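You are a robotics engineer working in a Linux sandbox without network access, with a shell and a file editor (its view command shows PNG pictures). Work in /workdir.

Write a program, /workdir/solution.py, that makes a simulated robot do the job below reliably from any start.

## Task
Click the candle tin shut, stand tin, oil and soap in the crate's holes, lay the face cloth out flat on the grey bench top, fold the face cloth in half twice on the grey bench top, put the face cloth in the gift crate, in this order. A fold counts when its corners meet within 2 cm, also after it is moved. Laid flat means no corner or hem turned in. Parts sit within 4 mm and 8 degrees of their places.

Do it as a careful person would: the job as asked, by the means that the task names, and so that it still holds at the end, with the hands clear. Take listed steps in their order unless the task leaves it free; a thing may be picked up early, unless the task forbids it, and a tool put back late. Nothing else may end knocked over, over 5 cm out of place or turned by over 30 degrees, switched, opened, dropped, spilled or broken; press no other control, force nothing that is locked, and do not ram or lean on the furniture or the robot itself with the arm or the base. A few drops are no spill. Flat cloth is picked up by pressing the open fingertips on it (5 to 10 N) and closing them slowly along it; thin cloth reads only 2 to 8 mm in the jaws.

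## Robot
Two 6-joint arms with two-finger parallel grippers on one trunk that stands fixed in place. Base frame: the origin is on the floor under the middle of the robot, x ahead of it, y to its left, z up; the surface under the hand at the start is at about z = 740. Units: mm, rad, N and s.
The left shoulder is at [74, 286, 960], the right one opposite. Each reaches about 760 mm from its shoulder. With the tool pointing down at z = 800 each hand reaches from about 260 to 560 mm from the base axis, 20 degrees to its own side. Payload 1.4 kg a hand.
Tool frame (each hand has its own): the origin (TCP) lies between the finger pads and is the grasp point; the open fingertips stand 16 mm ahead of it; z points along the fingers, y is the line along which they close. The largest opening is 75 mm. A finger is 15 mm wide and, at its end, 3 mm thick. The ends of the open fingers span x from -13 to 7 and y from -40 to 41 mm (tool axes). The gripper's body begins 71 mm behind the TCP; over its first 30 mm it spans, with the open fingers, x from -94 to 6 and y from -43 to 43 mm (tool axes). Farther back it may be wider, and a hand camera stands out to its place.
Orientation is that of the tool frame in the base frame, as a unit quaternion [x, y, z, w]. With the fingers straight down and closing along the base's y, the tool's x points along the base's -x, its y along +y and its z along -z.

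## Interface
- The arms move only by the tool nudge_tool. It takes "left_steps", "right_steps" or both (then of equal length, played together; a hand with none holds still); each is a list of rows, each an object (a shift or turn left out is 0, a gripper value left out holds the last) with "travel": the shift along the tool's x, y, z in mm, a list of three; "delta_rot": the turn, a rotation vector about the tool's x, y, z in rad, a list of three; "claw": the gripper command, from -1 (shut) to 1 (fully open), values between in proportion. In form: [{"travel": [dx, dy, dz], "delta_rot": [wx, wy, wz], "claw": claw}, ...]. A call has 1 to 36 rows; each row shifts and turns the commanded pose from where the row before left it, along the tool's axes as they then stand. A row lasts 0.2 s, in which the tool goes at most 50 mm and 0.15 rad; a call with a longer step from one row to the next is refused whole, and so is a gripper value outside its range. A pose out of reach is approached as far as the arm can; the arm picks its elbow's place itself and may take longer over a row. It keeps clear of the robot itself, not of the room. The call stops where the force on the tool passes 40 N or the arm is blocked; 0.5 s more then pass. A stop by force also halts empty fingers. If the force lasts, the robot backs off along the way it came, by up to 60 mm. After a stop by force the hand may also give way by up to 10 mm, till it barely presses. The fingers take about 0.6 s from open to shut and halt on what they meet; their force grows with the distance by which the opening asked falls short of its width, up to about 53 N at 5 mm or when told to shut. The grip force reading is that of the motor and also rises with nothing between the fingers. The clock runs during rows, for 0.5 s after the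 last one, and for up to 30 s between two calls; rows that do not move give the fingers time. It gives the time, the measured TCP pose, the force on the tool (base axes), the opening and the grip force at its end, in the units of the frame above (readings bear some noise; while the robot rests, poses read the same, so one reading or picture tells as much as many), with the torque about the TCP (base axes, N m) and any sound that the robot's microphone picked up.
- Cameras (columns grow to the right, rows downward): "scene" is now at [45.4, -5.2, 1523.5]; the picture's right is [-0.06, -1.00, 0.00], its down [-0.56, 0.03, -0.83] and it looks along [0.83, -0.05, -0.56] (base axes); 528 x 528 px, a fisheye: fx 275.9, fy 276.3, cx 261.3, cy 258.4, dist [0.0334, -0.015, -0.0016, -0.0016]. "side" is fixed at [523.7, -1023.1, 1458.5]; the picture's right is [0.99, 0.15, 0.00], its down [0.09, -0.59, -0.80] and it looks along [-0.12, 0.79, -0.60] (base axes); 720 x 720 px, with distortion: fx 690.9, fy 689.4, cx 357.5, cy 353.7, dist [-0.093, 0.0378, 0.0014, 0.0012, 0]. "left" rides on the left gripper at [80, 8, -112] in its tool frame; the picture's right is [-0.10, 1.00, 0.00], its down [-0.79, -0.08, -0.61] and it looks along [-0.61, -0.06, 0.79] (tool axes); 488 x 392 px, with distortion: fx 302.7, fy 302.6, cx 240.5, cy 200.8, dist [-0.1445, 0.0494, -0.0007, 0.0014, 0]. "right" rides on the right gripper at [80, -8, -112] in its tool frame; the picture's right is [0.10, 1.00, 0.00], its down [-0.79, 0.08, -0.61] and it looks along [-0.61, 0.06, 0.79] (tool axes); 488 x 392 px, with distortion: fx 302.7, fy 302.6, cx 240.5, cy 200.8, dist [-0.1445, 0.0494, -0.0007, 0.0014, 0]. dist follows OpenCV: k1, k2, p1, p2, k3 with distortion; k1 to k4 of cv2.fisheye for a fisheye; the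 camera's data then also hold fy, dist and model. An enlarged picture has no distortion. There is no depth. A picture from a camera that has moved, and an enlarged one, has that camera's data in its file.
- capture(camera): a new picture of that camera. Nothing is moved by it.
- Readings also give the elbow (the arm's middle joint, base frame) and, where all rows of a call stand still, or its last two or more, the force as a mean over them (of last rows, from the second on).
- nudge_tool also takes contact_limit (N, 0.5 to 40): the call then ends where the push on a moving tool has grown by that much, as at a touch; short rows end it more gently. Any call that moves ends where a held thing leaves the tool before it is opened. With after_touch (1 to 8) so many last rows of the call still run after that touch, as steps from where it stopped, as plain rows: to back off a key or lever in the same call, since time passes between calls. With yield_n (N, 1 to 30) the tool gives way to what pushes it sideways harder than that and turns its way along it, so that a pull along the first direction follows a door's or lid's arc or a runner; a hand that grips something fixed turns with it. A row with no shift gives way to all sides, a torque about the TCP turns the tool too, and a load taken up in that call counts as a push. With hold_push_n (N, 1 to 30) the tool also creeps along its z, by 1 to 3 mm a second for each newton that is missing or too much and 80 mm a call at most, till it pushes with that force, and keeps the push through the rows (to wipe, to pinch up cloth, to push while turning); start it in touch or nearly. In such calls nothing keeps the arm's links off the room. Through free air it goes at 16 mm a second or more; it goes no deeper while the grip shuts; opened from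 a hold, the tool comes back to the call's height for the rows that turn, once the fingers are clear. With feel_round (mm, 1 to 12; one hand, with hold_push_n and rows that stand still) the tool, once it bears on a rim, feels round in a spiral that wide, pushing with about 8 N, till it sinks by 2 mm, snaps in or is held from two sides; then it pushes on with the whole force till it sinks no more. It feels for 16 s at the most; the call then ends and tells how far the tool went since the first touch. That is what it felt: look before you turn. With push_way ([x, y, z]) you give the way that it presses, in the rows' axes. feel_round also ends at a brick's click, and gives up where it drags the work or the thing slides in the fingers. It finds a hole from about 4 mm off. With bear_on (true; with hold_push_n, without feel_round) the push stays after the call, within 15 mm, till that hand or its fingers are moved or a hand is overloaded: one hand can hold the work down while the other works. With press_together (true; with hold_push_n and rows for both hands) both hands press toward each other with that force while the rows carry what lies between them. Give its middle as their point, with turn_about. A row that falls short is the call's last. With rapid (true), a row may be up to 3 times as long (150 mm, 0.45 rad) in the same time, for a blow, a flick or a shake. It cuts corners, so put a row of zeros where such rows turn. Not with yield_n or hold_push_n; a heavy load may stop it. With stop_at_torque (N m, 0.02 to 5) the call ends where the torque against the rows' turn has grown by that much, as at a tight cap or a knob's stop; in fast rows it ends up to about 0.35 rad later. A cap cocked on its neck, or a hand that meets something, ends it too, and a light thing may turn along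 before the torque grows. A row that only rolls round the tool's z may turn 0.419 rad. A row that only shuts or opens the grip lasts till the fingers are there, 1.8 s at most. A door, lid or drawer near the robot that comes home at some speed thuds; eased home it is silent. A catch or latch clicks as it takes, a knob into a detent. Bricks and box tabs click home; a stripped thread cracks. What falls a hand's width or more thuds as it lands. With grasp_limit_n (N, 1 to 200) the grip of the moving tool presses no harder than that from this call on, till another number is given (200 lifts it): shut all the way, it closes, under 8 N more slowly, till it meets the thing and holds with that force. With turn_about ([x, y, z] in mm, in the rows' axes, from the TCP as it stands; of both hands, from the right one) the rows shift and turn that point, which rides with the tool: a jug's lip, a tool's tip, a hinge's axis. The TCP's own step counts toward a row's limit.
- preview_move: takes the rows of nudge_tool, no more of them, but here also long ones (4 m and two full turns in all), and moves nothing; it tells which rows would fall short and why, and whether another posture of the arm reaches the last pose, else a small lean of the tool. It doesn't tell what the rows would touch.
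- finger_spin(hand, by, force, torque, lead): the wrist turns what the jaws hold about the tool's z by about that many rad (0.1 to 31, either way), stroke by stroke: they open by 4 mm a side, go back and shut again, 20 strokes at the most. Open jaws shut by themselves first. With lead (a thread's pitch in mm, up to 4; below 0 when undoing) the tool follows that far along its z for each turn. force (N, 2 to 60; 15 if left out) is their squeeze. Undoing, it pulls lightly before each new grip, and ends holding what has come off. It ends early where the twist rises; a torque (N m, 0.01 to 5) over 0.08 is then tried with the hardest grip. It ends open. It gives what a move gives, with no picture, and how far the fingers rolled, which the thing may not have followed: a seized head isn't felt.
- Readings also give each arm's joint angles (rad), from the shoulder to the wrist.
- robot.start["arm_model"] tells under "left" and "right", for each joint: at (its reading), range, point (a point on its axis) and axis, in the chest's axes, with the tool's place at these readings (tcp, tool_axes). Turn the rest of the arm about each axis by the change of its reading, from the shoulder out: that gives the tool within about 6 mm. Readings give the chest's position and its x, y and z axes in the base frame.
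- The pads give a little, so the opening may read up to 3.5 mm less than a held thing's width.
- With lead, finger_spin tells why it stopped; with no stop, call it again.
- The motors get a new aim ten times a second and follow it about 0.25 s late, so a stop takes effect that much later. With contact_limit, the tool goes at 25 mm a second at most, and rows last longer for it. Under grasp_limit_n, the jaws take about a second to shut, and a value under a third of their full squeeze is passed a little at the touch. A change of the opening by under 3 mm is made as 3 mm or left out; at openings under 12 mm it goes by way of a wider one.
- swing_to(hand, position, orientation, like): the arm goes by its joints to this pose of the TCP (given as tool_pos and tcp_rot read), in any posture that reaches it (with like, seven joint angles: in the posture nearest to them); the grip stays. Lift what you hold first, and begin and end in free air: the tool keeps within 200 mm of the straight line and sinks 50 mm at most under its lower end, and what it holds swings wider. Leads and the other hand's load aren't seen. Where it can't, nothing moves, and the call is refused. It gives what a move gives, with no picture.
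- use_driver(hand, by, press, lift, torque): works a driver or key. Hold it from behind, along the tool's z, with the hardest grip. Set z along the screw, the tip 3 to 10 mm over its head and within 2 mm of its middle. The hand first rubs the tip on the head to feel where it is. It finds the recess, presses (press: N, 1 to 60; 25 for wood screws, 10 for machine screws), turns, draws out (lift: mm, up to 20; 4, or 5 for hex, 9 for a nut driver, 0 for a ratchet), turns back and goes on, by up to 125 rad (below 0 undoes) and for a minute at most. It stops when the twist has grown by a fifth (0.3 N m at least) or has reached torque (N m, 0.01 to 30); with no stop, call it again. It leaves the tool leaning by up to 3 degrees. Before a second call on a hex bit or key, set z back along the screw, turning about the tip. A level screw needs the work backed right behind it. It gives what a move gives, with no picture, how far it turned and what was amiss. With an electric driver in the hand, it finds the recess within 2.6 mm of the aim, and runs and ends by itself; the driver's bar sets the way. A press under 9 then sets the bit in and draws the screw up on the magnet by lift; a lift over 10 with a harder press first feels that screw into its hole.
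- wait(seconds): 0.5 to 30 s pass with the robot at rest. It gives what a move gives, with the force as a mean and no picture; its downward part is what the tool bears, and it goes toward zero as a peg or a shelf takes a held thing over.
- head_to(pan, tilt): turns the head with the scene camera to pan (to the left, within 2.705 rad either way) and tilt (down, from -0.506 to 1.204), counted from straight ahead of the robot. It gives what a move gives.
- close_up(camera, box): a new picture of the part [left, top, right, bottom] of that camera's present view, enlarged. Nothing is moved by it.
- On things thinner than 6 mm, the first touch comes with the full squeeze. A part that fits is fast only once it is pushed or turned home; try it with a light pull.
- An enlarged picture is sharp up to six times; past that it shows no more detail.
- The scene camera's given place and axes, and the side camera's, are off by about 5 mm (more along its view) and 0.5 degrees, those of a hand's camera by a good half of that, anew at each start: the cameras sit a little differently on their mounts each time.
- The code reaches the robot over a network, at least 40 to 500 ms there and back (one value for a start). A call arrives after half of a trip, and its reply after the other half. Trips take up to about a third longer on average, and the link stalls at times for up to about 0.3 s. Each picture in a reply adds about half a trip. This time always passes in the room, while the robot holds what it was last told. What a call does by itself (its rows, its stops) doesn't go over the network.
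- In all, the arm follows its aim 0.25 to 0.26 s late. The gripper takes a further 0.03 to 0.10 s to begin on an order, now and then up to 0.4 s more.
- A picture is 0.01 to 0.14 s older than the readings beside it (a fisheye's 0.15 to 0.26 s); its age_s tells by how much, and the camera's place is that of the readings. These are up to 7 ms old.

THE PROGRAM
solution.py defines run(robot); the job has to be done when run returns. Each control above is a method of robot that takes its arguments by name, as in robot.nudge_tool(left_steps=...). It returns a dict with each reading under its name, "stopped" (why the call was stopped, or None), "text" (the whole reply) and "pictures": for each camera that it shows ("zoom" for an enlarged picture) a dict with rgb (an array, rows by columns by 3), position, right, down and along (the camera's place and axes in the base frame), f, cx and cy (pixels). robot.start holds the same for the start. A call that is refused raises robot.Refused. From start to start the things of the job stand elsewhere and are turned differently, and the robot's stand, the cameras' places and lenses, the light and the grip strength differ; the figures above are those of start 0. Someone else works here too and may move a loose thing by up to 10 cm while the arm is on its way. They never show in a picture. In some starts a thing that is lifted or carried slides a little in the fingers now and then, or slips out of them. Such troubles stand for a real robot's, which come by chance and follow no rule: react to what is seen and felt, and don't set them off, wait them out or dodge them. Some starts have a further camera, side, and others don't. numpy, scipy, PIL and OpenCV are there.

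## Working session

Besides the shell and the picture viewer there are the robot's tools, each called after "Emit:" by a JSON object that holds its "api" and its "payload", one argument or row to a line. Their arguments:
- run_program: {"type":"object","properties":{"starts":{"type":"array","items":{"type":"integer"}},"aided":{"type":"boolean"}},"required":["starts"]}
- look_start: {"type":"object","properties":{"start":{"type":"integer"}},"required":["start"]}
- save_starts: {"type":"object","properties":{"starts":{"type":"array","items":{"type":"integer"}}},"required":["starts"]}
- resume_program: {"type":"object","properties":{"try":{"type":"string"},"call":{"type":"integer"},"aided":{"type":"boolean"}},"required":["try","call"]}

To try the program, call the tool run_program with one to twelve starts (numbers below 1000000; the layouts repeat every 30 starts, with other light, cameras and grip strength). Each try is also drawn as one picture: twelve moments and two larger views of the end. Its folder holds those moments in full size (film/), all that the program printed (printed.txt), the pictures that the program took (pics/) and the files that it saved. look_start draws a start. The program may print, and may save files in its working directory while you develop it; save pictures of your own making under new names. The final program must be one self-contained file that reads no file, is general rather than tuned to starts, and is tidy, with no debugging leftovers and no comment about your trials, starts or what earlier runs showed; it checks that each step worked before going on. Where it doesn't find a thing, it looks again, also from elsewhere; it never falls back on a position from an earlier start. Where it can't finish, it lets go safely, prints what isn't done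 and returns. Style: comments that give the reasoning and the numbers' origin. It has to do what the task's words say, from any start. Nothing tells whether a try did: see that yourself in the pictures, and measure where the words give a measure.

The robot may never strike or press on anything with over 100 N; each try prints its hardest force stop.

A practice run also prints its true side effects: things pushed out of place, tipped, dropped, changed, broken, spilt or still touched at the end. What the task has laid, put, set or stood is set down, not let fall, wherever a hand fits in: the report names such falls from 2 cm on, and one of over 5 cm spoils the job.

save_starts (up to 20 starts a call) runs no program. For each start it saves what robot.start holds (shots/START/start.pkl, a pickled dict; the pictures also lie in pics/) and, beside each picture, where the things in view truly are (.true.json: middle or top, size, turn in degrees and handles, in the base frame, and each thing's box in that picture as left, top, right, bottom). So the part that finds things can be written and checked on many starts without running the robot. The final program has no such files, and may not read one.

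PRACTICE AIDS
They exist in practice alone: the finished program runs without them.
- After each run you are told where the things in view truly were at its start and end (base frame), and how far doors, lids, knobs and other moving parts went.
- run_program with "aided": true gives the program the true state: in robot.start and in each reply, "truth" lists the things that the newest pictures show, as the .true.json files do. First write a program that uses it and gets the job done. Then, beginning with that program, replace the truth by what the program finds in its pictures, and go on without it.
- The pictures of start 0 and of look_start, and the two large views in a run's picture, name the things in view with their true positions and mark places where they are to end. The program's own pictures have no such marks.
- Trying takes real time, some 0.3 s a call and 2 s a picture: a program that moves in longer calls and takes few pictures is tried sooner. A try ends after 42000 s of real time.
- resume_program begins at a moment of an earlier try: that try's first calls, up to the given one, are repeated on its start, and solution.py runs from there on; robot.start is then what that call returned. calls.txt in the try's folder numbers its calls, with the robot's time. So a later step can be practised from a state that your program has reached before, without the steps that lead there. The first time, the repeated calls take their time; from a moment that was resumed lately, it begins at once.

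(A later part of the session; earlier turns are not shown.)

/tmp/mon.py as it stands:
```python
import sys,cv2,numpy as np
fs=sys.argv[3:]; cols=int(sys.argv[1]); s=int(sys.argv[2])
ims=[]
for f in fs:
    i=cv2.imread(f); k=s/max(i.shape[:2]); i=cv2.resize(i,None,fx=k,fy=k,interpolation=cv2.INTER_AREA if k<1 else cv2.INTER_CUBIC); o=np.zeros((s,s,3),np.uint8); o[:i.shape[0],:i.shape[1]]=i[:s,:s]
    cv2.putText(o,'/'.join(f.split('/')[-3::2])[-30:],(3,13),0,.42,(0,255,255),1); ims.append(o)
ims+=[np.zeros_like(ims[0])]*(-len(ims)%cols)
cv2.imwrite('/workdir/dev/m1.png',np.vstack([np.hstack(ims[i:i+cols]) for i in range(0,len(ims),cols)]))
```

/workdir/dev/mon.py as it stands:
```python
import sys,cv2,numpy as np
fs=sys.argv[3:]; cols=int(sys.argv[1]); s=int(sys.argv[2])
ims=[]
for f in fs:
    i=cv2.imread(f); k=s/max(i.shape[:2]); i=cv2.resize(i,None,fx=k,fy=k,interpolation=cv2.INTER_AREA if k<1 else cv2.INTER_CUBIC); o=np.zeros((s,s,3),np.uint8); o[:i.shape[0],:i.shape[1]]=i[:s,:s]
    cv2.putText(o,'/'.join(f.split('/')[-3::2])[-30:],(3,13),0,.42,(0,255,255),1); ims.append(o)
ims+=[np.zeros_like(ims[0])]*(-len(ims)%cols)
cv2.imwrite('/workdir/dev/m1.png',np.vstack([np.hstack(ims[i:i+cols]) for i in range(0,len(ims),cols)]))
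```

Emit:
{"api": "run_program", "payload": {
  "starts": [309,332,333,335,336,338,348,349,353,354,355,358],
  "aided": true
}}

```text
start 309: the program ran to its end; ended at 585 s after 333 calls; force stops 0; side effects: none; picture: runs/044_start309/film.png
truly, at the start (base frame, mm): gift crate middle [667.0, -478.0, 760.0], turned 14.0 degrees; copper candle tin middle [499.0, -182.0, 765.0], turned 173.0 degrees; bath oil bottle middle [448.0, -291.0, 778.0], turned 99.0 degrees; soap cube middle [396.0, -607.0, 757.0], turned 128.0 degrees; copper tin lid middle [452.0, -394.0, 746.0], turned -86.0 degrees; face cloth middle [468.0, -96.0, 767.0], its own corners [[525.0, -54.0, 743.0], [424.0, -73.0, 743.0], [396.0, -228.0, 743.0], [542.0, -62.0, 743.0]], 25% lying open; grey bench top top [573.0, -150.0, 740.0], turned -90.0 degrees; gift crate top [630.0, -487.0, 745.0], turned 14.0 degrees
truly, at the end (base frame, mm): gift crate middle [652.0, -461.0, 760.0], turned 11.0 degrees; copper candle tin middle [737.0, -383.0, 770.0], turned -44.0 degrees; bath oil bottle middle [749.0, -449.0, 783.0], turned -70.0 degrees; soap cube middle [761.0, -507.0, 762.0], turned 11.0 degrees; copper tin lid middle [737.0, -383.0, 791.0], turned 156.0 degrees; face cloth middle [591.0, -476.0, 757.0], its own corners [[545.0, -553.0, 778.0], [534.0, -552.0, 762.0], [536.0, -562.0, 757.0], [534.0, -556.0, 748.0]], 26% lying open; grey bench top top [573.0, -150.0, 740.0], turned -90.0 degrees; gift crate top [614.0, -468.0, 745.0], turned 11.0 degrees

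start 332: the program ran to its end; ended at 589 s after 321 calls; force stops 0; side effects: none; picture: runs/044_start332/film.png
truly, at the start (base frame, mm): gift crate middle [543.0, -141.0, 760.0], turned -102.0 degrees; copper candle tin middle [280.0, 133.0, 765.0], turned 88.0 degrees; bath oil bottle middle [371.0, 158.0, 778.0], turned 2.0 degrees; soap cube middle [357.0, -208.0, 757.0], turned 169.0 degrees; copper tin lid middle [351.0, -44.0, 746.0], turned 177.0 degrees; face cloth middle [404.0, 278.0, 763.0], its own corners [[426.0, 335.0, 743.0], [347.0, 277.0, 745.0], [406.0, 125.0, 743.0], [451.0, 357.0, 743.0]], 31% lying open; grey bench top top [473.0, 150.0, 740.0], turned -90.0 degrees; gift crate top [550.0, -104.0, 745.0], turned -102.0 degrees
truly, at the end (base frame, mm): gift crate middle [554.0, -151.0, 760.0], turned -101.0 degrees; copper candle tin middle [593.0, -259.0, 770.0], turned -20.0 degrees; bath oil bottle middle [528.0, -246.0, 783.0], turned -149.0 degrees; soap cube middle [470.0, -233.0, 762.0], turned 169.0 degrees; copper tin lid middle [593.0, -259.0, 791.0], turned 72.0 degrees; face cloth middle [539.0, -104.0, 759.0], its own corners [[468.0, -162.0, 766.0], [457.0, -155.0, 759.0], [458.0, -164.0, 755.0], [457.0, -155.0, 747.0]], 24% lying open; grey bench top top [473.0, 150.0, 740.0], turned -90.0 degrees; gift crate top [561.0, -113.0, 745.0], turned -101.0 degrees

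start 333: the program ran to its end; ended at 549 s after 258 calls; force stops 0; side effects: none; picture: runs/044_start333/film.png
truly, at the start (base frame, mm): gift crate middle [523.0, -332.0, 760.0], turned 133.0 degrees; copper candle tin middle [259.0, -358.0, 765.0], turned -14.0 degrees; bath oil bottle middle [231.0, -285.0, 778.0], turned 8.0 degrees; soap cube middle [276.0, -484.0, 757.0], turned -59.0 degrees; copper tin lid middle [298.0, -268.0, 746.0], turned -83.0 degrees; face cloth middle [462.0, 2.0, 765.0], its own corners [[470.0, 77.0, 743.0], [416.0, -7.0, 743.0], [492.0, -147.0, 743.0], [484.0, 78.0, 743.0]], 28% lying open; gift crate top [549.0, -360.0, 745.0], turned 133.0 degrees
truly, at the end (base frame, mm): gift crate middle [524.0, -333.0, 760.0], turned 133.0 degrees; copper candle tin middle [413.0, -303.0, 770.0], turned 77.0 degrees; bath oil bottle middle [461.0, -256.0, 783.0], turned -84.0 degrees; soap cube middle [505.0, -217.0, 762.0], turned -137.0 degrees; copper tin lid middle [413.0, -303.0, 791.0], turned 5.0 degrees; face cloth middle [538.0, -376.0, 758.0], its own corners [[543.0, -472.0, 764.0], [525.0, -470.0, 748.0], [530.0, -475.0, 755.0], [529.0, -475.0, 763.0]], 26% lying open; grey bench top top [473.0, 0.0, 740.0], turned -90.0 degrees; gift crate top [550.0, -360.0, 745.0], turned 133.0 degrees

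start 335: the program ran to its end; ended at 590 s after 275 calls; force stops 0; side effects: none; picture: runs/044_start335/film.png
truly, at the start (base frame, mm): gift crate middle [512.0, -390.0, 760.0], turned 166.0 degrees; copper candle tin middle [266.0, -237.0, 765.0], turned -133.0 degrees; bath oil bottle middle [288.0, -379.0, 778.0], turned 140.0 degrees; soap cube middle [295.0, -464.0, 757.0], turned 15.0 degrees; copper tin lid middle [222.0, -452.0, 746.0], turned 88.0 degrees; face cloth middle [299.0, -28.0, 764.0], its own corners [[359.0, 14.0, 743.0], [258.0, 0.0, 743.0], [212.0, -147.0, 743.0], [393.0, 6.0, 743.0]], 29% lying open; grey bench top top [423.0, -100.0, 740.0], turned -90.0 degrees; gift crate top [549.0, -398.0, 745.0], turned 166.0 degrees
truly, at the end (base frame, mm): gift crate middle [513.0, -390.0, 760.0], turned 167.0 degrees; copper candle tin middle [403.0, -425.0, 770.0], turned -100.0 degrees; bath oil bottle middle [419.0, -359.0, 783.0], turned 36.0 degrees; soap cube middle [433.0, -303.0, 762.0], turned -104.0 degrees; copper tin lid middle [403.0, -425.0, 791.0], turned -149.0 degrees; face cloth middle [540.0, -422.0, 759.0], its own corners [[588.0, -504.0, 760.0], [594.0, -505.0, 754.0], [597.0, -506.0, 748.0], [600.0, -500.0, 770.0]], 25% lying open; grey bench top top [423.0, -100.0, 740.0], turned -90.0 degrees; gift crate top [550.0, -399.0, 745.0], turned 167.0 degrees

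start 336: the program ran to its end; ended at 542 s after 264 calls; force stops 0; side effects: none; picture: runs/044_start336/film.png
truly, at the start (base frame, mm): gift crate middle [502.0, -373.0, 760.0], turned -63.0 degrees; copper candle tin middle [253.0, -474.0, 765.0], turned 63.0 degrees; bath oil bottle middle [209.0, -224.0, 778.0], turned 25.0 degrees; soap cube middle [309.0, -264.0, 757.0], turned -178.0 degrees; copper tin lid middle [225.0, -573.0, 746.0], turned 57.0 degrees; face cloth middle [411.0, -59.0, 763.0], its own corners [[415.0, 13.0, 744.0], [354.0, -78.0, 743.0], [445.0, -212.0, 743.0], [439.0, 27.0, 743.0]], 31% lying open; grey bench top top [423.0, -100.0, 740.0], turned -90.0 degrees; gift crate top [485.0, -339.0, 745.0], turned -63.0 degrees
truly, at the end (base frame, mm): gift crate middle [501.0, -373.0, 760.0], turned -63.0 degrees; copper candle tin middle [600.0, -433.0, 770.0], turned 43.0 degrees; bath oil bottle middle [541.0, -463.0, 783.0], turned 113.0 degrees; soap cube middle [488.0, -490.0, 762.0], turned 117.0 degrees; copper tin lid middle [600.0, -433.0, 791.0], turned 38.0 degrees; face cloth middle [464.0, -355.0, 758.0], its own corners [[440.0, -446.0, 787.0], [431.0, -440.0, 748.0], [436.0, -448.0, 759.0], [434.0, -444.0, 766.0]], 25% lying open; grey bench top top [423.0, -100.0, 740.0], turned -90.0 degrees; gift crate top [484.0, -339.0, 745.0], turned -63.0 degrees

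start 338: the program ran to its end; ended at 835 s after 413 calls; force stops 0; side effects: none; picture: runs/044_start338/film.png
truly, at the start (base frame, mm): gift crate middle [655.0, -33.0, 760.0], turned 141.0 degrees; copper candle tin middle [333.0, -15.0, 765.0], turned -1.0 degrees; bath oil bottle middle [423.0, -125.0, 778.0], turned -127.0 degrees; soap cube middle [601.0, -264.0, 757.0], turned 125.0 degrees; copper tin lid middle [521.0, -214.0, 746.0], turned -118.0 degrees; face cloth middle [403.0, 182.0, 763.0], its own corners [[356.0, 236.0, 745.0], [377.0, 128.0, 743.0], [536.0, 99.0, 743.0], [363.0, 262.0, 743.0]], 31% lying open; grey bench top top [440.0, 158.0, 740.0], turned -45.0 degrees; gift crate top [684.0, -57.0, 745.0], turned 141.0 degrees
truly, at the end (base frame, mm): gift crate middle [657.0, -39.0, 760.0], turned 140.0 degrees; copper candle tin middle [543.0, -22.0, 770.0], turned 1.0 degrees; bath oil bottle middle [586.0, 29.0, 783.0], turned -168.0 degrees; soap cube middle [624.0, 75.0, 762.0], turned -130.0 degrees; copper tin lid middle [543.0, -22.0, 791.0], turned 156.0 degrees; face cloth middle [695.0, -73.0, 761.0], its own corners [[784.0, -62.0, 754.0], [791.0, -61.0, 758.0], [789.0, -51.0, 769.0], [792.0, -52.0, 750.0]], 24% lying open; grey bench top top [440.0, 158.0, 740.0], turned -45.0 degrees; gift crate top [686.0, -63.0, 745.0], turned 140.0 degrees

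start 348: the program ran to its end; ended at 690 s after 323 calls; force stops 0; side effects: none; picture: runs/044_start348/film.png
truly, at the start (base frame, mm): gift crate middle [679.0, 15.0, 760.0], turned -157.0 degrees; copper candle tin middle [366.0, -64.0, 765.0], turned -40.0 degrees; bath oil bottle middle [419.0, 43.0, 778.0], turned -92.0 degrees; soap cube middle [741.0, -258.0, 757.0], turned 72.0 degrees; copper tin lid middle [535.0, -175.0, 746.0], turned 51.0 degrees; face cloth middle [328.0, 147.0, 765.0], its own corners [[283.0, 209.0, 743.0], [301.0, 110.0, 743.0], [450.0, 58.0, 743.0], [292.0, 223.0, 743.0]], 28% lying open; grey bench top top [441.0, 158.0, 740.0], turned -45.0 degrees; gift crate top [714.0, 30.0, 745.0], turned -157.0 degrees
truly, at the end (base frame, mm): gift crate middle [676.0, 9.0, 760.0], turned -158.0 degrees; copper candle tin middle [607.0, -83.0, 770.0], turned -32.0 degrees; bath oil bottle middle [583.0, -21.0, 783.0], turned -147.0 degrees; soap cube middle [561.0, 33.0, 762.0], turned 22.0 degrees; copper tin lid middle [607.0, -83.0, 791.0], turned 147.0 degrees; face cloth middle [720.0, -3.0, 759.0], its own corners [[807.0, -33.0, 778.0], [795.0, -44.0, 760.0], [812.0, -36.0, 759.0], [801.0, -42.0, 748.0]], 24% lying open; grey bench top top [441.0, 158.0, 740.0], turned -45.0 degrees; gift crate top [711.0, 23.0, 745.0], turned -158.0 degrees

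start 349: the program ran to its end; ended at 771 s after 349 calls; force stops 0; side effects: none; picture: runs/044_start349/film.png
truly, at the start (base frame, mm): gift crate middle [550.0, 306.0, 760.0], turned -58.0 degrees; copper candle tin middle [436.0, 107.0, 765.0], turned 51.0 degrees; bath oil bottle middle [603.0, 27.0, 778.0], turned 21.0 degrees; soap cube middle [677.0, 76.0, 757.0], turned -157.0 degrees; copper tin lid middle [297.0, 261.0, 746.0], turned -59.0 degrees; face cloth middle [358.0, 343.0, 769.0], its own corners [[316.0, 403.0, 743.0], [331.0, 306.0, 743.0], [468.0, 240.0, 746.0], [380.0, 445.0, 743.0]], 24% lying open; grey bench top top [405.0, 405.0, 740.0], turned -45.0 degrees; gift crate top [530.0, 338.0, 745.0], turned -58.0 degrees
truly, at the end (base frame, mm): gift crate middle [545.0, 314.0, 760.0], turned -58.0 degrees; copper candle tin middle [649.0, 263.0, 770.0], turned 36.0 degrees; bath oil bottle middle [591.0, 227.0, 783.0], turned -47.0 degrees; soap cube middle [541.0, 196.0, 762.0], turned 122.0 degrees; copper tin lid middle [649.0, 263.0, 791.0], turned 76.0 degrees; face cloth middle [508.0, 328.0, 758.0], its own corners [[498.0, 238.0, 776.0], [483.0, 238.0, 759.0], [491.0, 230.0, 756.0], [493.0, 229.0, 751.0]], 25% lying open; grey bench top top [405.0, 405.0, 740.0], turned -45.0 degrees; gift crate top [525.0, 346.0, 745.0], turned -58.0 degrees

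start 353: the program ran to its end; ended at 962 s after 424 calls; force stops 0; side effects: none; picture: runs/044_start353/film.png
truly, at the start (base frame, mm): gift crate middle [585.0, -407.0, 760.0], turned 111.0 degrees; copper candle tin middle [362.0, -244.0, 765.0], turned -105.0 degrees; bath oil bottle middle [544.0, -196.0, 778.0], turned -2.0 degrees; soap cube middle [358.0, -552.0, 757.0], turned -102.0 degrees; copper tin lid middle [477.0, -141.0, 746.0], turned -175.0 degrees; face cloth middle [536.0, -12.0, 764.0], its own corners [[563.0, 45.0, 743.0], [486.0, -14.0, 743.0], [512.0, -164.0, 743.0], [576.0, 45.0, 743.0]], 30% lying open; grey bench top top [523.0, -50.0, 740.0], turned -90.0 degrees; gift crate top [599.0, -443.0, 745.0], turned 111.0 degrees
truly, at the end (base frame, mm): gift crate middle [588.0, -398.0, 760.0], turned 111.0 degrees; copper candle tin middle [497.0, -329.0, 770.0], turned -40.0 degrees; bath oil bottle middle [559.0, -304.0, 783.0], turned -27.0 degrees; soap cube middle [615.0, -282.0, 762.0], turned -69.0 degrees; copper tin lid middle [497.0, -329.0, 791.0], turned -124.0 degrees; face cloth middle [577.0, -437.0, 760.0], its own corners [[554.0, -533.0, 754.0], [537.0, -525.0, 763.0], [547.0, -527.0, 769.0], [536.0, -521.0, 750.0]], 24% lying open; grey bench top top [523.0, -50.0, 740.0], turned -90.0 degrees; gift crate top [602.0, -434.0, 745.0], turned 111.0 degrees

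start 354: the program ran to its end; ended at 1531 s after 607 calls; force stops 0; side effects: none; picture: runs/044_start354/film.png
truly, at the start (base frame, mm): gift crate middle [711.0, -26.0, 760.0], turned -65.0 degrees; copper candle tin middle [319.0, 27.0, 765.0], turned 9.0 degrees; bath oil bottle middle [473.0, -190.0, 778.0], turned -10.0 degrees; soap cube middle [572.0, -288.0, 757.0], turned 57.0 degrees; copper tin lid middle [663.0, -267.0, 746.0], turned -39.0 degrees; face cloth middle [404.0, 92.0, 765.0], its own corners [[396.0, 156.0, 743.0], [360.0, 64.0, 743.0], [465.0, -54.0, 743.0], [411.0, 169.0, 743.0]], 30% lying open; grey bench top top [440.0, 158.0, 740.0], turned -45.0 degrees; gift crate top [696.0, 9.0, 745.0], turned -65.0 degrees
truly, at the end (base frame, mm): gift crate middle [713.0, -17.0, 760.0], turned -65.0 degrees; copper candle tin middle [809.0, -80.0, 770.0], turned -165.0 degrees; bath oil bottle middle [749.0, -109.0, 783.0], turned -1.0 degrees; soap cube middle [696.0, -134.0, 762.0], turned 115.0 degrees; copper tin lid middle [809.0, -80.0, 791.0], turned 164.0 degrees; face cloth middle [671.0, -5.0, 762.0], its own corners [[654.0, -88.0, 753.0], [646.0, -88.0, 764.0], [660.0, -90.0, 778.0], [644.0, -80.0, 782.0]], 21% lying open; grey bench top top [440.0, 158.0, 740.0], turned -45.0 degrees; gift crate top [697.0, 18.0, 745.0], turned -65.0 degrees

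start 355: the program ran to its end; ended at 728 s after 326 calls; force stops 0; side effects: none; picture: runs/044_start355/film.png
truly, at the start (base frame, mm): gift crate middle [601.0, -374.0, 760.0], turned -6.0 degrees; copper candle tin middle [345.0, -209.0, 765.0], turned 81.0 degrees; bath oil bottle middle [499.0, -117.0, 778.0], turned 3.0 degrees; soap cube middle [353.0, -467.0, 757.0], turned 165.0 degrees; copper tin lid middle [455.0, -193.0, 746.0], turned -94.0 degrees; face cloth middle [532.0, 13.0, 764.0], its own corners [[580.0, 63.0, 743.0], [482.0, 32.0, 743.0], [470.0, -108.0, 769.0], [623.0, 63.0, 743.0]], 29% lying open; grey bench top top [573.0, -50.0, 740.0], turned -90.0 degrees; gift crate top [563.0, -369.0, 745.0], turned -6.0 degrees
truly, at the end (base frame, mm): gift crate middle [597.0, -379.0, 760.0], turned -8.0 degrees; copper candle tin middle [703.0, -333.0, 770.0], turned 124.0 degrees; bath oil bottle middle [693.0, -400.0, 783.0], turned -50.0 degrees; soap cube middle [684.0, -458.0, 762.0], turned 172.0 degrees; copper tin lid middle [703.0, -333.0, 791.0], turned 33.0 degrees; face cloth middle [555.0, -401.0, 758.0], its own corners [[609.0, -475.0, 755.0], [601.0, -473.0, 748.0], [619.0, -466.0, 791.0], [602.0, -474.0, 765.0]], 25% lying open; grey bench top top [573.0, -50.0, 740.0], turned -90.0 degrees; gift crate top [559.0, -373.0, 745.0], turned -8.0 degrees

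start 358: the program ran to its end; ended at 522 s after 254 calls; force stops 0; side effects: none; picture: runs/044_start358/film.png
truly, at the start (base frame, mm): gift crate middle [485.0, -300.0, 760.0], turned -75.0 degrees; copper candle tin middle [229.0, -229.0, 765.0], turned -115.0 degrees; bath oil bottle middle [235.0, -372.0, 778.0], turned -106.0 degrees; soap cube middle [227.0, -433.0, 757.0], turned 127.0 degrees; copper tin lid middle [231.0, 5.0, 746.0], turned 44.0 degrees; face cloth middle [333.0, 30.0, 765.0], its own corners [[395.0, 84.0, 743.0], [292.0, 53.0, 743.0], [269.0, -96.0, 743.0], [437.0, 59.0, 745.0]], 30% lying open; grey bench top top [423.0, 0.0, 740.0], turned -90.0 degrees; gift crate top [475.0, -264.0, 745.0], turned -75.0 degrees
truly, at the end (base frame, mm): gift crate middle [484.0, -301.0, 760.0], turned -75.0 degrees; copper candle tin middle [569.0, -379.0, 770.0], turned 128.0 degrees; bath oil bottle middle [503.0, -397.0, 783.0], turned 180.0 degrees; soap cube middle [447.0, -413.0, 762.0], turned 16.0 degrees; copper tin lid middle [569.0, -379.0, 791.0], turned -135.0 degrees; face cloth middle [450.0, -269.0, 761.0], its own corners [[400.0, -345.0, 762.0], [402.0, -352.0, 757.0], [403.0, -356.0, 748.0], [407.0, -354.0, 769.0]], 23% lying open; grey bench top top [423.0, 0.0, 740.0], turned -90.0 degrees; gift crate top [475.0, -264.0, 745.0], turned -75.0 degrees
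```

```bash
cd /workdir; for d in runs/044_start*; do echo "== $d"; grep -E "trouble|ACCEPTED|TIMEOUT|CYCLE|SPREAD|CHANCE|stop:|Traceback" $d/log.txt | sed -E 's/T (f2|st|sq) after .*SPREAD/\1 SPREAD/' | grep -v -E " T (f2|st|sq) (before|hung|laid)" | cut -c1-130 | awk '{printf "%s | ", $0} END {print ""}' | sed 's/  */ /g'; cat $d/printed.txt; done
```

```text
== runs/044_start309
 88.6 trouble no hand can move the open tin | 323.1 CYCLE 1236.60 | 407.3 gather stop: stopped in row 8 (right hand): the held thing left the tool; the commanded pose is now the measured ['[368 | 449.6 f2 SPREAD 14 | 455.5 CHANCE 0.91 [[-2, 6], [2, 12], [11, 4], [0, 0]] env [14, 10] | 499.8 st SPREAD 20 | 504.8 CHANCE 0.55 [[0, 0], [4, 4], [16, -1], [0, 0]] env [17, 4] | 524.8 sq SPREAD 14 | 531.6 CHANCE 0.95 [[2, 0], [4, 5], [4, 0], [0, 0]] env [10, 7] | 531.6 ACCEPTED 14.04 2534.20 | 
== runs/044_start332
 295.0 CYCLE 958.63 | 479.9 f2 SPREAD 10 | 486.2 CHANCE 0.99 [[1, 3], [7, 8], [8, 10], [0, 0]] env [10, 10] | 530.5 st SPREAD 18 | 535.3 CHANCE 0.78 [[4, -1], [10, 2], [12, 5], [0, 0]] env [16, 6] | 551.7 sq SPREAD 13 | 556.5 CHANCE 0.95 [[6, -2], [4, 2], [4, 4], [0, 0]] env [11, 5] | 556.5 ACCEPTED 13.00 2713.26 | 
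== runs/044_start333
 260.2 CYCLE 820.56 | 375.2 stop: stopped in row 6 (right hand): the held thing left the tool; the commanded pose is now the [('left', 0, '[535.4 21 | 443.1 f2 SPREAD 11 | 450.6 CHANCE 0.96 [[2, 4], [0, 2], [12, -1], [0, 0]] env [14, 3] | 516.2 st SPREAD 23 | 522.4 CHANCE 0.55 [[4, -2], [2, -3], [16, -6], [0, 0]] env [17, 2] | 538.9 sq SPREAD 18 | 544.9 CHANCE 0.96 [[7, -4], [3, -3], [4, -6], [0, 0]] env [12, 2] | 544.9 ACCEPTED 18.11 2723.49 | 
== runs/044_start335
 256.4 CYCLE 801.29 | 494.5 f2 SPREAD 12 | 501.4 CHANCE 0.98 [[2, -1], [3, 3], [8, -7], [0, 0]] env [9, 2] | 551.3 st SPREAD 15 | 557.2 CHANCE 0.68 [[4, -6], [5, -3], [11, -12], [0, 0]] env [12, 2] | 575.6 sq SPREAD 13 | 583.7 CHANCE 0.88 [[4, -7], [3, -3], [3, -12], [0, 0]] env [8, 2] | 583.7 ACCEPTED 12.65 2947.80 | 
== runs/044_start336
 266.0 CYCLE 876.62 | 325.1 gather stop: stopped in row 9 (right hand): the held thing left the tool; the commanded pose is now the measured ['[ 37 | 450.5 f2 SPREAD 11 | 457.7 CHANCE 1.00 [[11, -2], [6, 1], [11, 1], [0, 0]] env [14, 2] | 508.1 st SPREAD 25 | 513.8 CHANCE 0.54 [[14, -6], [8, -4], [15, -4], [0, 0]] env [19, 2] | 532.5 sq SPREAD 11 | 538.2 CHANCE 0.95 [[3, -7], [3, -4], [3, -5], [0, 0]] env [7, 2] | 538.2 ACCEPTED 10.82 2637.28 | 
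== runs/044_start338
 299.2 stop: [('left', 1, '[614.2 83.8 797.5] [-39.6 27.8 0.2]', [0.347, 1.356, 0.0, 0.394, 0.965, 1.414, -0.246], np.floa | 345.6 trouble the soap did not go into its place | 502.0 CYCLE 1661.06 | 733.3 f2 SPREAD 16 | 740.4 CHANCE 0.83 [[-9, 7], [-1, -3], [3, -3], [0, 0]] env [4, 5] | 791.4 st SPREAD 12 | 799.5 CHANCE 0.69 [[-6, -1], [1, -8], [7, -8], [0, 0]] env [8, 1] | 799.5 ACCEPTED 12.21 3851.59 | 
== runs/044_start348
 383.9 CYCLE 1173.45 | 496.4 stop: [('left', 0, '[433.1 254.1 788.3] [-58.6 -0.2 -0. ]', [0.208, 0.7, 0.0, 1.658, 0.791, 1.569, -0.808], np.float6 | 538.5 f2 SPREAD 15 | 546.6 CHANCE 0.77 [[2, 8], [-2, 12], [7, -2], [0, 0]] env [8, 10] | 608.6 st SPREAD 18 | 616.8 CHANCE 0.74 [[5, -1], [0, 2], [11, -7], [0, 0]] env [13, 1] | 636.8 sq SPREAD 18 | 646.0 CHANCE 0.97 [[3, -3], [0, 0], [3, -7], [0, 0]] env [6, 2] | 646.0 ACCEPTED 18.38 2795.55 | 
== runs/044_start349
 429.4 CYCLE 1296.88 | 645.2 f2 SPREAD 15 | 653.4 CHANCE 0.94 [[5, 10], [11, 9], [13, 2], [0, 0]] env [15, 8] | 703.8 st SPREAD 18 | 709.7 CHANCE 0.80 [[7, 4], [13, 4], [15, -2], [0, 0]] env [16, 6] | 727.7 sq SPREAD 15 | 733.8 CHANCE 0.97 [[6, 3], [4, 4], [4, -2], [0, 0]] env [11, 6] | 733.8 ACCEPTED 15.13 3406.51 | 
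== runs/044_start353
 261.2 CYCLE 806.19 | 408.4 f2 SPREAD 40 | 414.8 CHANCE 0.00 [[35, 12], [31, 30], [12, 8], [0, 0]] env [38, 31] | 414.8 trouble the folded cloth's corners do not meet | 421.0 CYCLE 1675.14 | 668.2 f2 SPREAD 18 | 674.6 CHANCE 0.33 [[-1, 10], [-5, 13], [11, -1], [0, 0]] env [11, 11] | 674.6 trouble the folded cloth's corners do not meet | 680.8 CYCLE 3657.71 | 837.3 f2 SPREAD 15 | 843.8 CHANCE 0.95 [[5, 9], [-1, 2], [11, 0], [0, 0]] env [12, 9] | 907.0 st SPREAD 24 | 912.3 CHANCE 0.65 [[7, 5], [1, -2], [14, -5], [0, 0]] env [15, 7] | 928.1 sq SPREAD 22 | 933.5 CHANCE 0.80 [[5, 8], [1, -2], [4, -5], [0, 0]] env [8, 9] | 933.5 ACCEPTED 22.47 6009.63 | 
== runs/044_start354
 285.9 stop: stopped in row 4 (left hand): the held thing left the tool; the commanded pose is now the [('left', 0, '[421.7 3 | 287.6 trouble an arm was stopped on its way | 402.8 stop: stopped in row 4 (left hand): the held thing left the tool; the commanded pose is now the [('left', 0, '[340.5 13 | 404.5 trouble an arm was stopped on its way | 427.9 stop: stopped in row 4 (left hand): the held thing left the tool; the commanded pose is now the [('left', 0, '[302.9 13 | 429.9 trouble the tin slipped out of the fingers | 455.5 gather stop: stopped in row 15 (left hand): the held thing left the tool; the commanded pose is now the measured ['[361 | 457.0 gather stop: stopped in row 1 (left hand): the held thing left the tool; the commanded pose is now the measured o ['[362 | 734.2 CYCLE 3006.23 | 896.0 stop: stopped in row 2 (left hand): the held thing left the tool; the commanded pose is now the [('left', 0, '[321.3 24 | 914.9 stop: stopped in row 2 (left hand): the held thing left the tool; the commanded pose is now the [('left', 0, '[316.3 24 | 918.6 trouble the cloth could not be pinched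 | 1064.0 trouble the cloth slipped out | 1268.3 trouble the cloth would not lie flat | 1275.0 CYCLE 6947.00 | 1345.2 f2 SPREAD 15 | 1352.6 CHANCE 0.99 [[6, 4], [4, 1], [13, 4], [0, 0]] env [15, 2] | 1434.5 st SPREAD 61 | 1440.3 CHANCE 0.00 [[28, -9], [7, -2], [16, -4], [1, -1]] env [38, -7] | 1458.8 sq SPREAD 30 | 1464.5 CHANCE 0.00 [[16, -1], [4, 1], [5, -2], [-1, 0]] env [30, -3] | 1482.9 sq SPREAD 18 | 1488.7 CHANCE 0.87 [[7, -4], [3, -1], [3, -2], [0, 0]] env [15, 1] | 1488.7 ACCEPTED 18.11 7996.65 | 
== runs/044_start355
 328.2 CYCLE 1063.12 | 599.4 f2 SPREAD 15 | 606.5 CHANCE 0.78 [[14, -7], [12, -5], [15, -5], [0, 0]] env [17, 2] | 661.0 st SPREAD 30 | 667.0 CHANCE 0.02 [[19, -12], [14, -10], [20, -10], [0, -1]] env [25, -4] | 685.9 sq SPREAD 20 | 691.8 CHANCE 0.85 [[5, -11], [4, -9], [4, -9], [0, 0]] env [10, 0] | 691.8 ACCEPTED 20.40 3528.37 | 
== runs/044_start358
 77.0 trouble no hand can move the lid | 141.5 stop: [('right', 1, '[226.4 10.6 797.4] [62. -0.1 0.2]', [1.093, 0.632, 0.0, 1.735, 0.726, 1.557, -0.016], np.float6 | 326.6 CYCLE 1138.64 | 437.3 f2 SPREAD 12 | 444.4 CHANCE 0.99 [[6, 4], [6, 3], [10, -4], [0, 0]] env [12, 2] | 489.3 st SPREAD 11 | 495.2 CHANCE 0.92 [[6, -3], [7, -2], [9, -9], [0, 0]] env [8, 2] | 513.0 sq SPREAD 11 | 518.7 CHANCE 0.96 [[3, -5], [3, -3], [3, -9], [0, 0]] env [6, 1] | 518.7 ACCEPTED 11.40 2299.63 | 
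```

```bash
cd /workdir; for d in runs/044_start*; do echo "== $d"; grep -E " T (f2|st|sq) after|SQUARE" $d/log.txt | tail -5 | sed -E 's/\[[0-9.]+(, [0-9.]+)?\] \[\[/[[/' | cut -c1-170; done; cat dev/g6.py
```

```text
== runs/044_start309
 449.6   T f2 after [[-4, 3, 4], [2, 8, 10], [9, 1, 15], [-5, -2, 24]] RES [[6, 5], [13, -2], [-1, -5]] SPREAD 14
 499.8   T st after [[92, 70, 4], [94, 77, 11], [101, 68, 15], [81, 73, 23]] RES [[2, 8], [8, -2], [-11, 3]] SPREAD 20
 504.8 SQUARE 0 30.07
 524.8   T sq after [[-3, -25, 8], [-3, -18, 17], [-3, -28, 23], [-16, -25, 38]] RES [[0, 7], [0, -3], [-12, 0]] SPREAD 14
== runs/044_start332
 479.9   T f2 after [[-7, 8, 3], [-1, 8, 11], [-1, 8, 17], [-8, 1, 22]] RES [[6, 0], [6, 0], [-1, -7]] SPREAD 10
 530.5   T st after [[94, 56, 3], [91, 66, 11], [98, 58, 15], [80, 60, 21]] RES [[-3, 10], [4, 2], [-14, 4]] SPREAD 18
 535.3 SQUARE 0 29.09
 551.7   T sq after [[-3, -39, 9], [-4, -30, 17], [-3, -39, 21], [-15, -33, 26]] RES [[-2, 9], [0, 0], [-12, 5]] SPREAD 13
== runs/044_start333
 443.1   T f2 after [[-7, 1, 3], [-4, -1, 9], [3, -1, 14], [-8, -3, 21]] RES [[3, -1], [10, -2], [-1, -4]] SPREAD 11
 516.2   T st after [[96, 65, 3], [93, 73, 9], [95, 71, 15], [77, 79, 18]] RES [[-2, 8], [-1, 6], [-19, 13]] SPREAD 23
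 522.4 SQUARE 0 32.68
 538.9   T sq after [[-3, -35, 8], [-4, -28, 15], [-3, -29, 23], [-15, -21, 24]] RES [[0, 7], [0, 6], [-12, 14]] SPREAD 18
== runs/044_start335
 494.5   T f2 after [[-7, 7, 3], [-6, 11, 9], [-1, 0, 14], [-7, 8, 24]] RES [[1, 4], [6, -7], [0, 1]] SPREAD 12
 551.3   T st after [[101, 67, 3], [101, 65, 9], [103, 60, 14], [92, 70, 22]] RES [[-1, -2], [2, -7], [-10, 3]] SPREAD 15
 557.2 SQUARE 0 22.24
 575.6   T sq after [[-2, -28, 8], [-2, -31, 14], [-2, -37, 20], [-8, -26, 30]] RES [[0, -3], [0, -9], [-7, 2]] SPREAD 13
== runs/044_start336
 450.5   T f2 after [[-5, -1, 3], [-7, 1, 9], [-3, -1, 15], [-14, 3, 21]] RES [[-2, 2], [2, 0], [-9, 3]] SPREAD 11
 508.1   T st after [[78, 67, 3], [74, 77, 9], [77, 73, 16], [58, 82, 17]] RES [[-5, 10], [-1, 6], [-20, 15]] SPREAD 25
 513.8 SQUARE 0 55.17
 532.5   T sq after [[-3, -32, 8], [-4, -23, 19], [-4, -27, 26], [-9, -23, 47]] RES [[-1, 9], [-1, 5], [-5, 9]] SPREAD 11
== runs/044_start338
 733.3   T f2 after [[-7, -1, 5], [0, -16, 9], [2, -7, 10], [0, -6, 25]] RES [[6, -15], [8, -6], [7, -5]] SPREAD 16
 791.4   T st after [[94, 77, 5], [93, 65, 9], [98, 70, 13], [90, 75, 24]] RES [[0, -12], [5, -7], [-4, -2]] SPREAD 12
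== runs/044_start348
 538.5   T f2 after [[-5, 8, 5], [-9, 7, 14], [1, -3, 17], [-5, -3, 23]] RES [[-4, 0], [6, -11], [0, -11]] SPREAD 15
 608.6   T st after [[114, 58, 4], [104, 67, 13], [114, 52, 15], [100, 64, 21]] RES [[-10, 8], [-1, -6], [-14, 5]] SPREAD 18
 616.8 SQUARE 0 16.95
 636.8   T sq after [[-2, -40, 8], [-2, -28, 19], [-2, -46, 20], [-8, -31, 38]] RES [[-1, 12], [-1, -6], [-7, 9]] SPREAD 18
== runs/044_start349
 645.2   T f2 after [[-15, 2, 6], [-11, -1, 11], [-4, -7, 15], [-19, -7, 29]] RES [[4, -3], [11, -9], [-4, -9]] SPREAD 15
 703.8   T st after [[72, 82, 5], [73, 81, 10], [84, 70, 13], [67, 76, 24]] RES [[2, -1], [13, -12], [-5, -6]] SPREAD 18
 709.7 SQUARE 0 45.52
 727.7   T sq after [[-7, -14, 11], [-6, -16, 17], [-3, -27, 19], [-16, -20, 37]] RES [[1, -2], [4, -13], [-9, -6]] SPREAD 15
== runs/044_start353
 668.2   T f2 after [[-7, 6, 3], [-7, 8, 8], [7, -3, 13], [-2, -3, 27]] RES [[0, 2], [14, -9], [5, -10]] SPREAD 18
 837.3   T f2 after [[-3, -4, 3], [-9, 9, 10], [1, -2, 15], [-9, 1, 22]] RES [[-6, 13], [4, 2], [-6, 5]] SPREAD 15
 907.0   T st after [[87, 60, 5], [71, 78, 9], [88, 65, 13], [72, 72, 20]] RES [[-15, 18], [1, 5], [-15, 11]] SPREAD 24
 912.3 SQUARE 0 37.77
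 928.1   T sq after [[-1, -41, 11], [-14, -22, 14], [-2, -37, 24], [-9, -31, 29]] RES [[-13, 18], [-1, 4], [-8, 10]] SPREAD 22
== runs/044_start354
1434.5   T st after [[112, 68, 39], [70, 78, 9], [75, 82, 15], [53, 84, 20]] RES [[-42, 10], [-37, 14], [-58, 16]] SPREAD 61
1440.3 SQUARE 0 33.89
1458.8   T sq after [[-6, -32, 43], [-26, -20, 14], [-12, -19, 20], [-31, -15, 26]] RES [[-20, 12], [-5, 13], [-24, 17]] SPREAD 30
1464.5 SQUARE 0 29.11
1482.9   T sq after [[-6, -32, 42], [-12, -20, 14], [-5, -23, 25], [-17, -18, 40]] RES [[-5, 11], [2, 8], [-11, 14]] SPREAD 18
== runs/044_start355
 599.4   T f2 after [[-4, -1, 3], [-6, 2, 11], [-4, 2, 17], [-18, 6, 24]] RES [[-2, 2], [0, 3], [-14, 6]] SPREAD 15
 661.0   T st after [[87, 62, 3], [81, 69, 11], [90, 66, 17], [62, 78, 25]] RES [[-5, 7], [3, 4], [-25, 16]] SPREAD 30
 667.0 SQUARE 0 49.88
 685.9   T sq after [[-3, -41, 8], [-3, -34, 15], [-3, -40, 25], [-13, -24, 51]] RES [[0, 8], [0, 1], [-11, 17]] SPREAD 20
== runs/044_start358
 437.3   T f2 after [[-2, -3, 3], [-5, 0, 9], [-3, -9, 14], [-13, -2, 24]] RES [[-3, 3], [-1, -6], [-11, 1]] SPREAD 12
 489.3   T st after [[95, 69, 3], [95, 66, 9], [94, 60, 14], [87, 69, 22]] RES [[-1, -3], [-1, -9], [-8, 0]] SPREAD 11
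 495.2 SQUARE 0 27.63
 513.0   T sq after [[-4, -28, 8], [-4, -32, 17], [-3, -39, 22], [-8, -29, 29]] RES [[0, -4], [0, -11], [-4, -1]] SPREAD 11
import sys,re,glob,ast; sys.path.insert(0,'dev')
import numpy as np
np.set_printoptions(precision=1,suppress=True,linewidth=200)
I=lambda x:' '.join('%3d'%v for v in np.round(np.ravel(x)))
for name in ('f2','st','sq'):
  E=[];V=[]
  for r in sorted(glob.glob('runs/%s_start*'%sys.argv[1])):
    L=open(r+'/log.txt').read().split('\n')
    for i,l in enumerate(L):
        m=re.search(r'T %s after \[.*?\] (\[\[.*?\]\])'%name,l)
        c=[x for x in L[i:i+4] if 'CHANCE' in x] if m else 0
        if not c: continue
        C=np.array(ast.literal_eval(m[1]),float)[:,:2]; C-=C[3]; g=re.search(r'CHANCE (\S+) (\[\[.*?\]\]) env (\[.*?\])',c[0]); est=np.array(ast.literal_eval(g[2])); env=np.array(ast.literal_eval(g[3]))
        S=np.linalg.norm(C[:,None]-C,axis=-1).max()
        print(name,r[-2:],'S %2.0f'%S,'ch',g[1],'| true',I(C[:3]),'| est',I(est[:3]),'| env true',I(C.max(0)),'seen',I(env))
        if abs(est-C).max()<25: E.append((est-C)[:3]); V.append(env-C.max(0))
  if E: print(name,'est-true',I(np.mean(E,0)),'sd',I(np.std(E,0)),'env',np.mean(V,0),np.std(V,0))
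```

```bash
cd /workdir; cat src/55_cloth_sight.py | sed -n '/^def lying_corner/,$p'; sed -n '/^def stroke/,/^$/p;/def press_open/,/^$/p' src/60_cloth_moves.py; fs=""; for s in 309 332 333 335 336 338 348 349 353 354 355 358; do fs="$fs $(ls runs/044_start$s/dbg/*q_down.jpg | tail -1)"; done; python3 dev/mon.py 4 390 $fs
```

```text
def lying_corner(view, guess, ahead, aside, top=LAYER):
    """Where a corner that lies on the bench is, within 25 mm of a guess. `ahead` and `aside` point out
    of the cloth across its two edges, and `top` is its thickness. A hidden edge stays as guessed."""
    mask, corner, steps = cloth_mask(view), np.array(guess, float), np.arange(-25, 25, 0.5)
    for out, along in ((ahead, aside), (aside, ahead)) * 2:
        # An edge that faces the camera shows its foot against the bench, one that faces away its top.
        z = TABLE + (1.0 if (view.eye[:2] - corner) @ out > 0 else top)
        across = corner - np.arange(6, 34, 3)[:, None, None] * along + steps[:, None] * out
        pixels = view.pixels(at_height(across, z))
        cloth = view.sample(mask, pixels) > 0.5
        bench = (view.sample(view.screened, pixels) == 0) & view.within(pixels) & ~cloth
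        ends = [np.nonzero(row)[0][-1] for row in cloth if row.any()]
        ends = [k for k, row in zip(ends, bench[cloth.any(1)]) if row[k + 1:k + 7].sum() == 6]
        if len(ends) >= 3:
            corner += out * np.percentile(steps[ends], 70)      # of staggered layers, the outermost
    return corner


def top_corner(view, envelope, ahead, aside, top):
    """The corner of a stack's top layer, which lies `top` above the bench and up to 40 mm within
    the corner of the whole stack. It is evenly lit, and shades what lies beside it."""
    shade, corner, steps = np.log(view.rgb[..., 0] + 8), np.array(envelope, float), np.arange(-40, 14, 0.25)
    for (out, along), first in zip(((ahead, aside), (aside, ahead)) * 2, (30, 12, 7, 7)):
        corner += out * ((envelope - corner) @ out)
        across = corner - np.arange(first, first + 14)[:, None, None] * along + steps[:, None] * out
        profile = gaussian_filter1d(np.median(view.sample(shade, view.pixels(at_height(across, TABLE + top))), 0), 1.5)
        drops = np.nonzero(profile[:-8] - profile[8:] > 0.05)[0]
        if len(drops):
            corner += out * steps[drops[0] + 7]
    return corner


def overhead(rig, arm, point, beside):
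    """The pose that puts a hand's camera as nearly straight above a point as the arm reaches, with
    the point showing above the fingertips, and how far off the vertical that is; or None."""
    rng, n = np.random.default_rng(5), 12000
    way, off = bearing(point - arm_base(arm.side)), 260 * rng.uniform(0, 1, n) ** 2
    R = tool(way + rng.uniform(-2.1, 2.1, n), rng.uniform(-0.6, 0.5, n), rng.uniform(-0.8, 0.8, n))
    T = pose(point + at_height(-off[:, None] * heading(way), 230) - R @ arm.mount[:3, 3], R)
    across, down, along = apply(inv(T @ arm.mount), [point])[:, 0].T
    good = (abs(across / along) < 0.4) & (abs(down / along + 0.36) < 0.07) & (arm.slack(T) > 0.1)
    T, off = T[good], off[good]
    for k in np.argsort(off / 15 + abs(arm.joints(T) - arm.joints(arm.T)).max(-1))[:80]:
        if rig.room(arm, T[k], None, beside) > 20:
            return T[k], off[k]
    return None, np.inf


def look_down(rig, points):
    """The hand cameras' views of a point for each given arm. From straight above, no layer hides
    one that sticks out beneath it, and their heights don't matter."""
    goals = {arm: arm.rest for arm in rig.arms}
    for arm, point in points.items():
        goals[arm], off = overhead(rig, arm, point, goals[rig.other(arm)])
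        log("look down", arm.name, off)  #D
        if goals[arm] is None:
            raise Trouble("no hand can look at the cloth's corner")
    rig.travel(goals)
    return [rig.hand_close_view(arm, point, 115) for arm, point in points.items()]
    def press_open(self):
        """Opens the fingers wide while they press lightly, which flattens a thick ridge."""
        rig, (arm,) = self.rig, self.holds
        claws = [claw_for(w) for w in np.arange(arm.opening + 5, WIDE_OPEN + 4, 4)]
        rig.still([arm], [None] * 4 + claws + [None] * 2, hold_push_n=3.0, push_way=downward([arm]))
        trace(rig, "opened")  #D
        self.let_go(opening=WIDE_OPEN)

def stroke(rig, spot, by, level, push=2.5):
    """Slides the cloth, whose top lies `level` above the bench, with the tips of the shut fingers."""
    tips = at_height([spot, spot, spot + by, spot + by], TABLE + level + np.array([55, 3, 3, 55]))
    solids, plans = rig.things() + [rig.wall()], []
    for arm, off, tilt in product(rig.arms, np.arange(-1.5, 1.6, 0.3), (0, 0.2, 0.4, 0.55, 0.7)):
        way, cost = reaching(arm, tips, tool(bearing(tips[0] - arm_base(arm.side)) + off, tilt), np.array([1, 0, 0, 1]))
        if np.isfinite(cost.sum()) and cost[1:3].max() < 0.03:
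            room = rig.room(arm, way, 0.0, rig.other(arm).rest, solids).min()
            if room > 2:
                plans.append((tilt + abs(off) / 20 - min(room, 10) / 30, arm, way))
    if not plans:
        raise Trouble("no hand can stroke the cloth there")
    _, arm, way = min(plans, key=lambda plan: plan[0])
    rig.travel({arm: way[0], rig.other(arm): rig.other(arm).rest}, 0.0)
    rig.move({arm: way[1]}, 16)
    push_down(rig, arm, push, 7)
    end = shifted(arm.T, at_height(by, 0))
    rig.play({arm: np.concatenate([between(arm.T, end, int(norm(by) / 4) + 2), [end]])},
             hold_push_n=push, push_way=downward([arm]))
    log("stroke", arm.name, fmt(way[1]), "by", by, "went", fingertips(arm.T) - tips[1], arm.force)  #D
    trace(rig, "pushed")  #D
    rig.move({arm: [shifted(arm.T, UP * 15), way[3]]}, 15)
```

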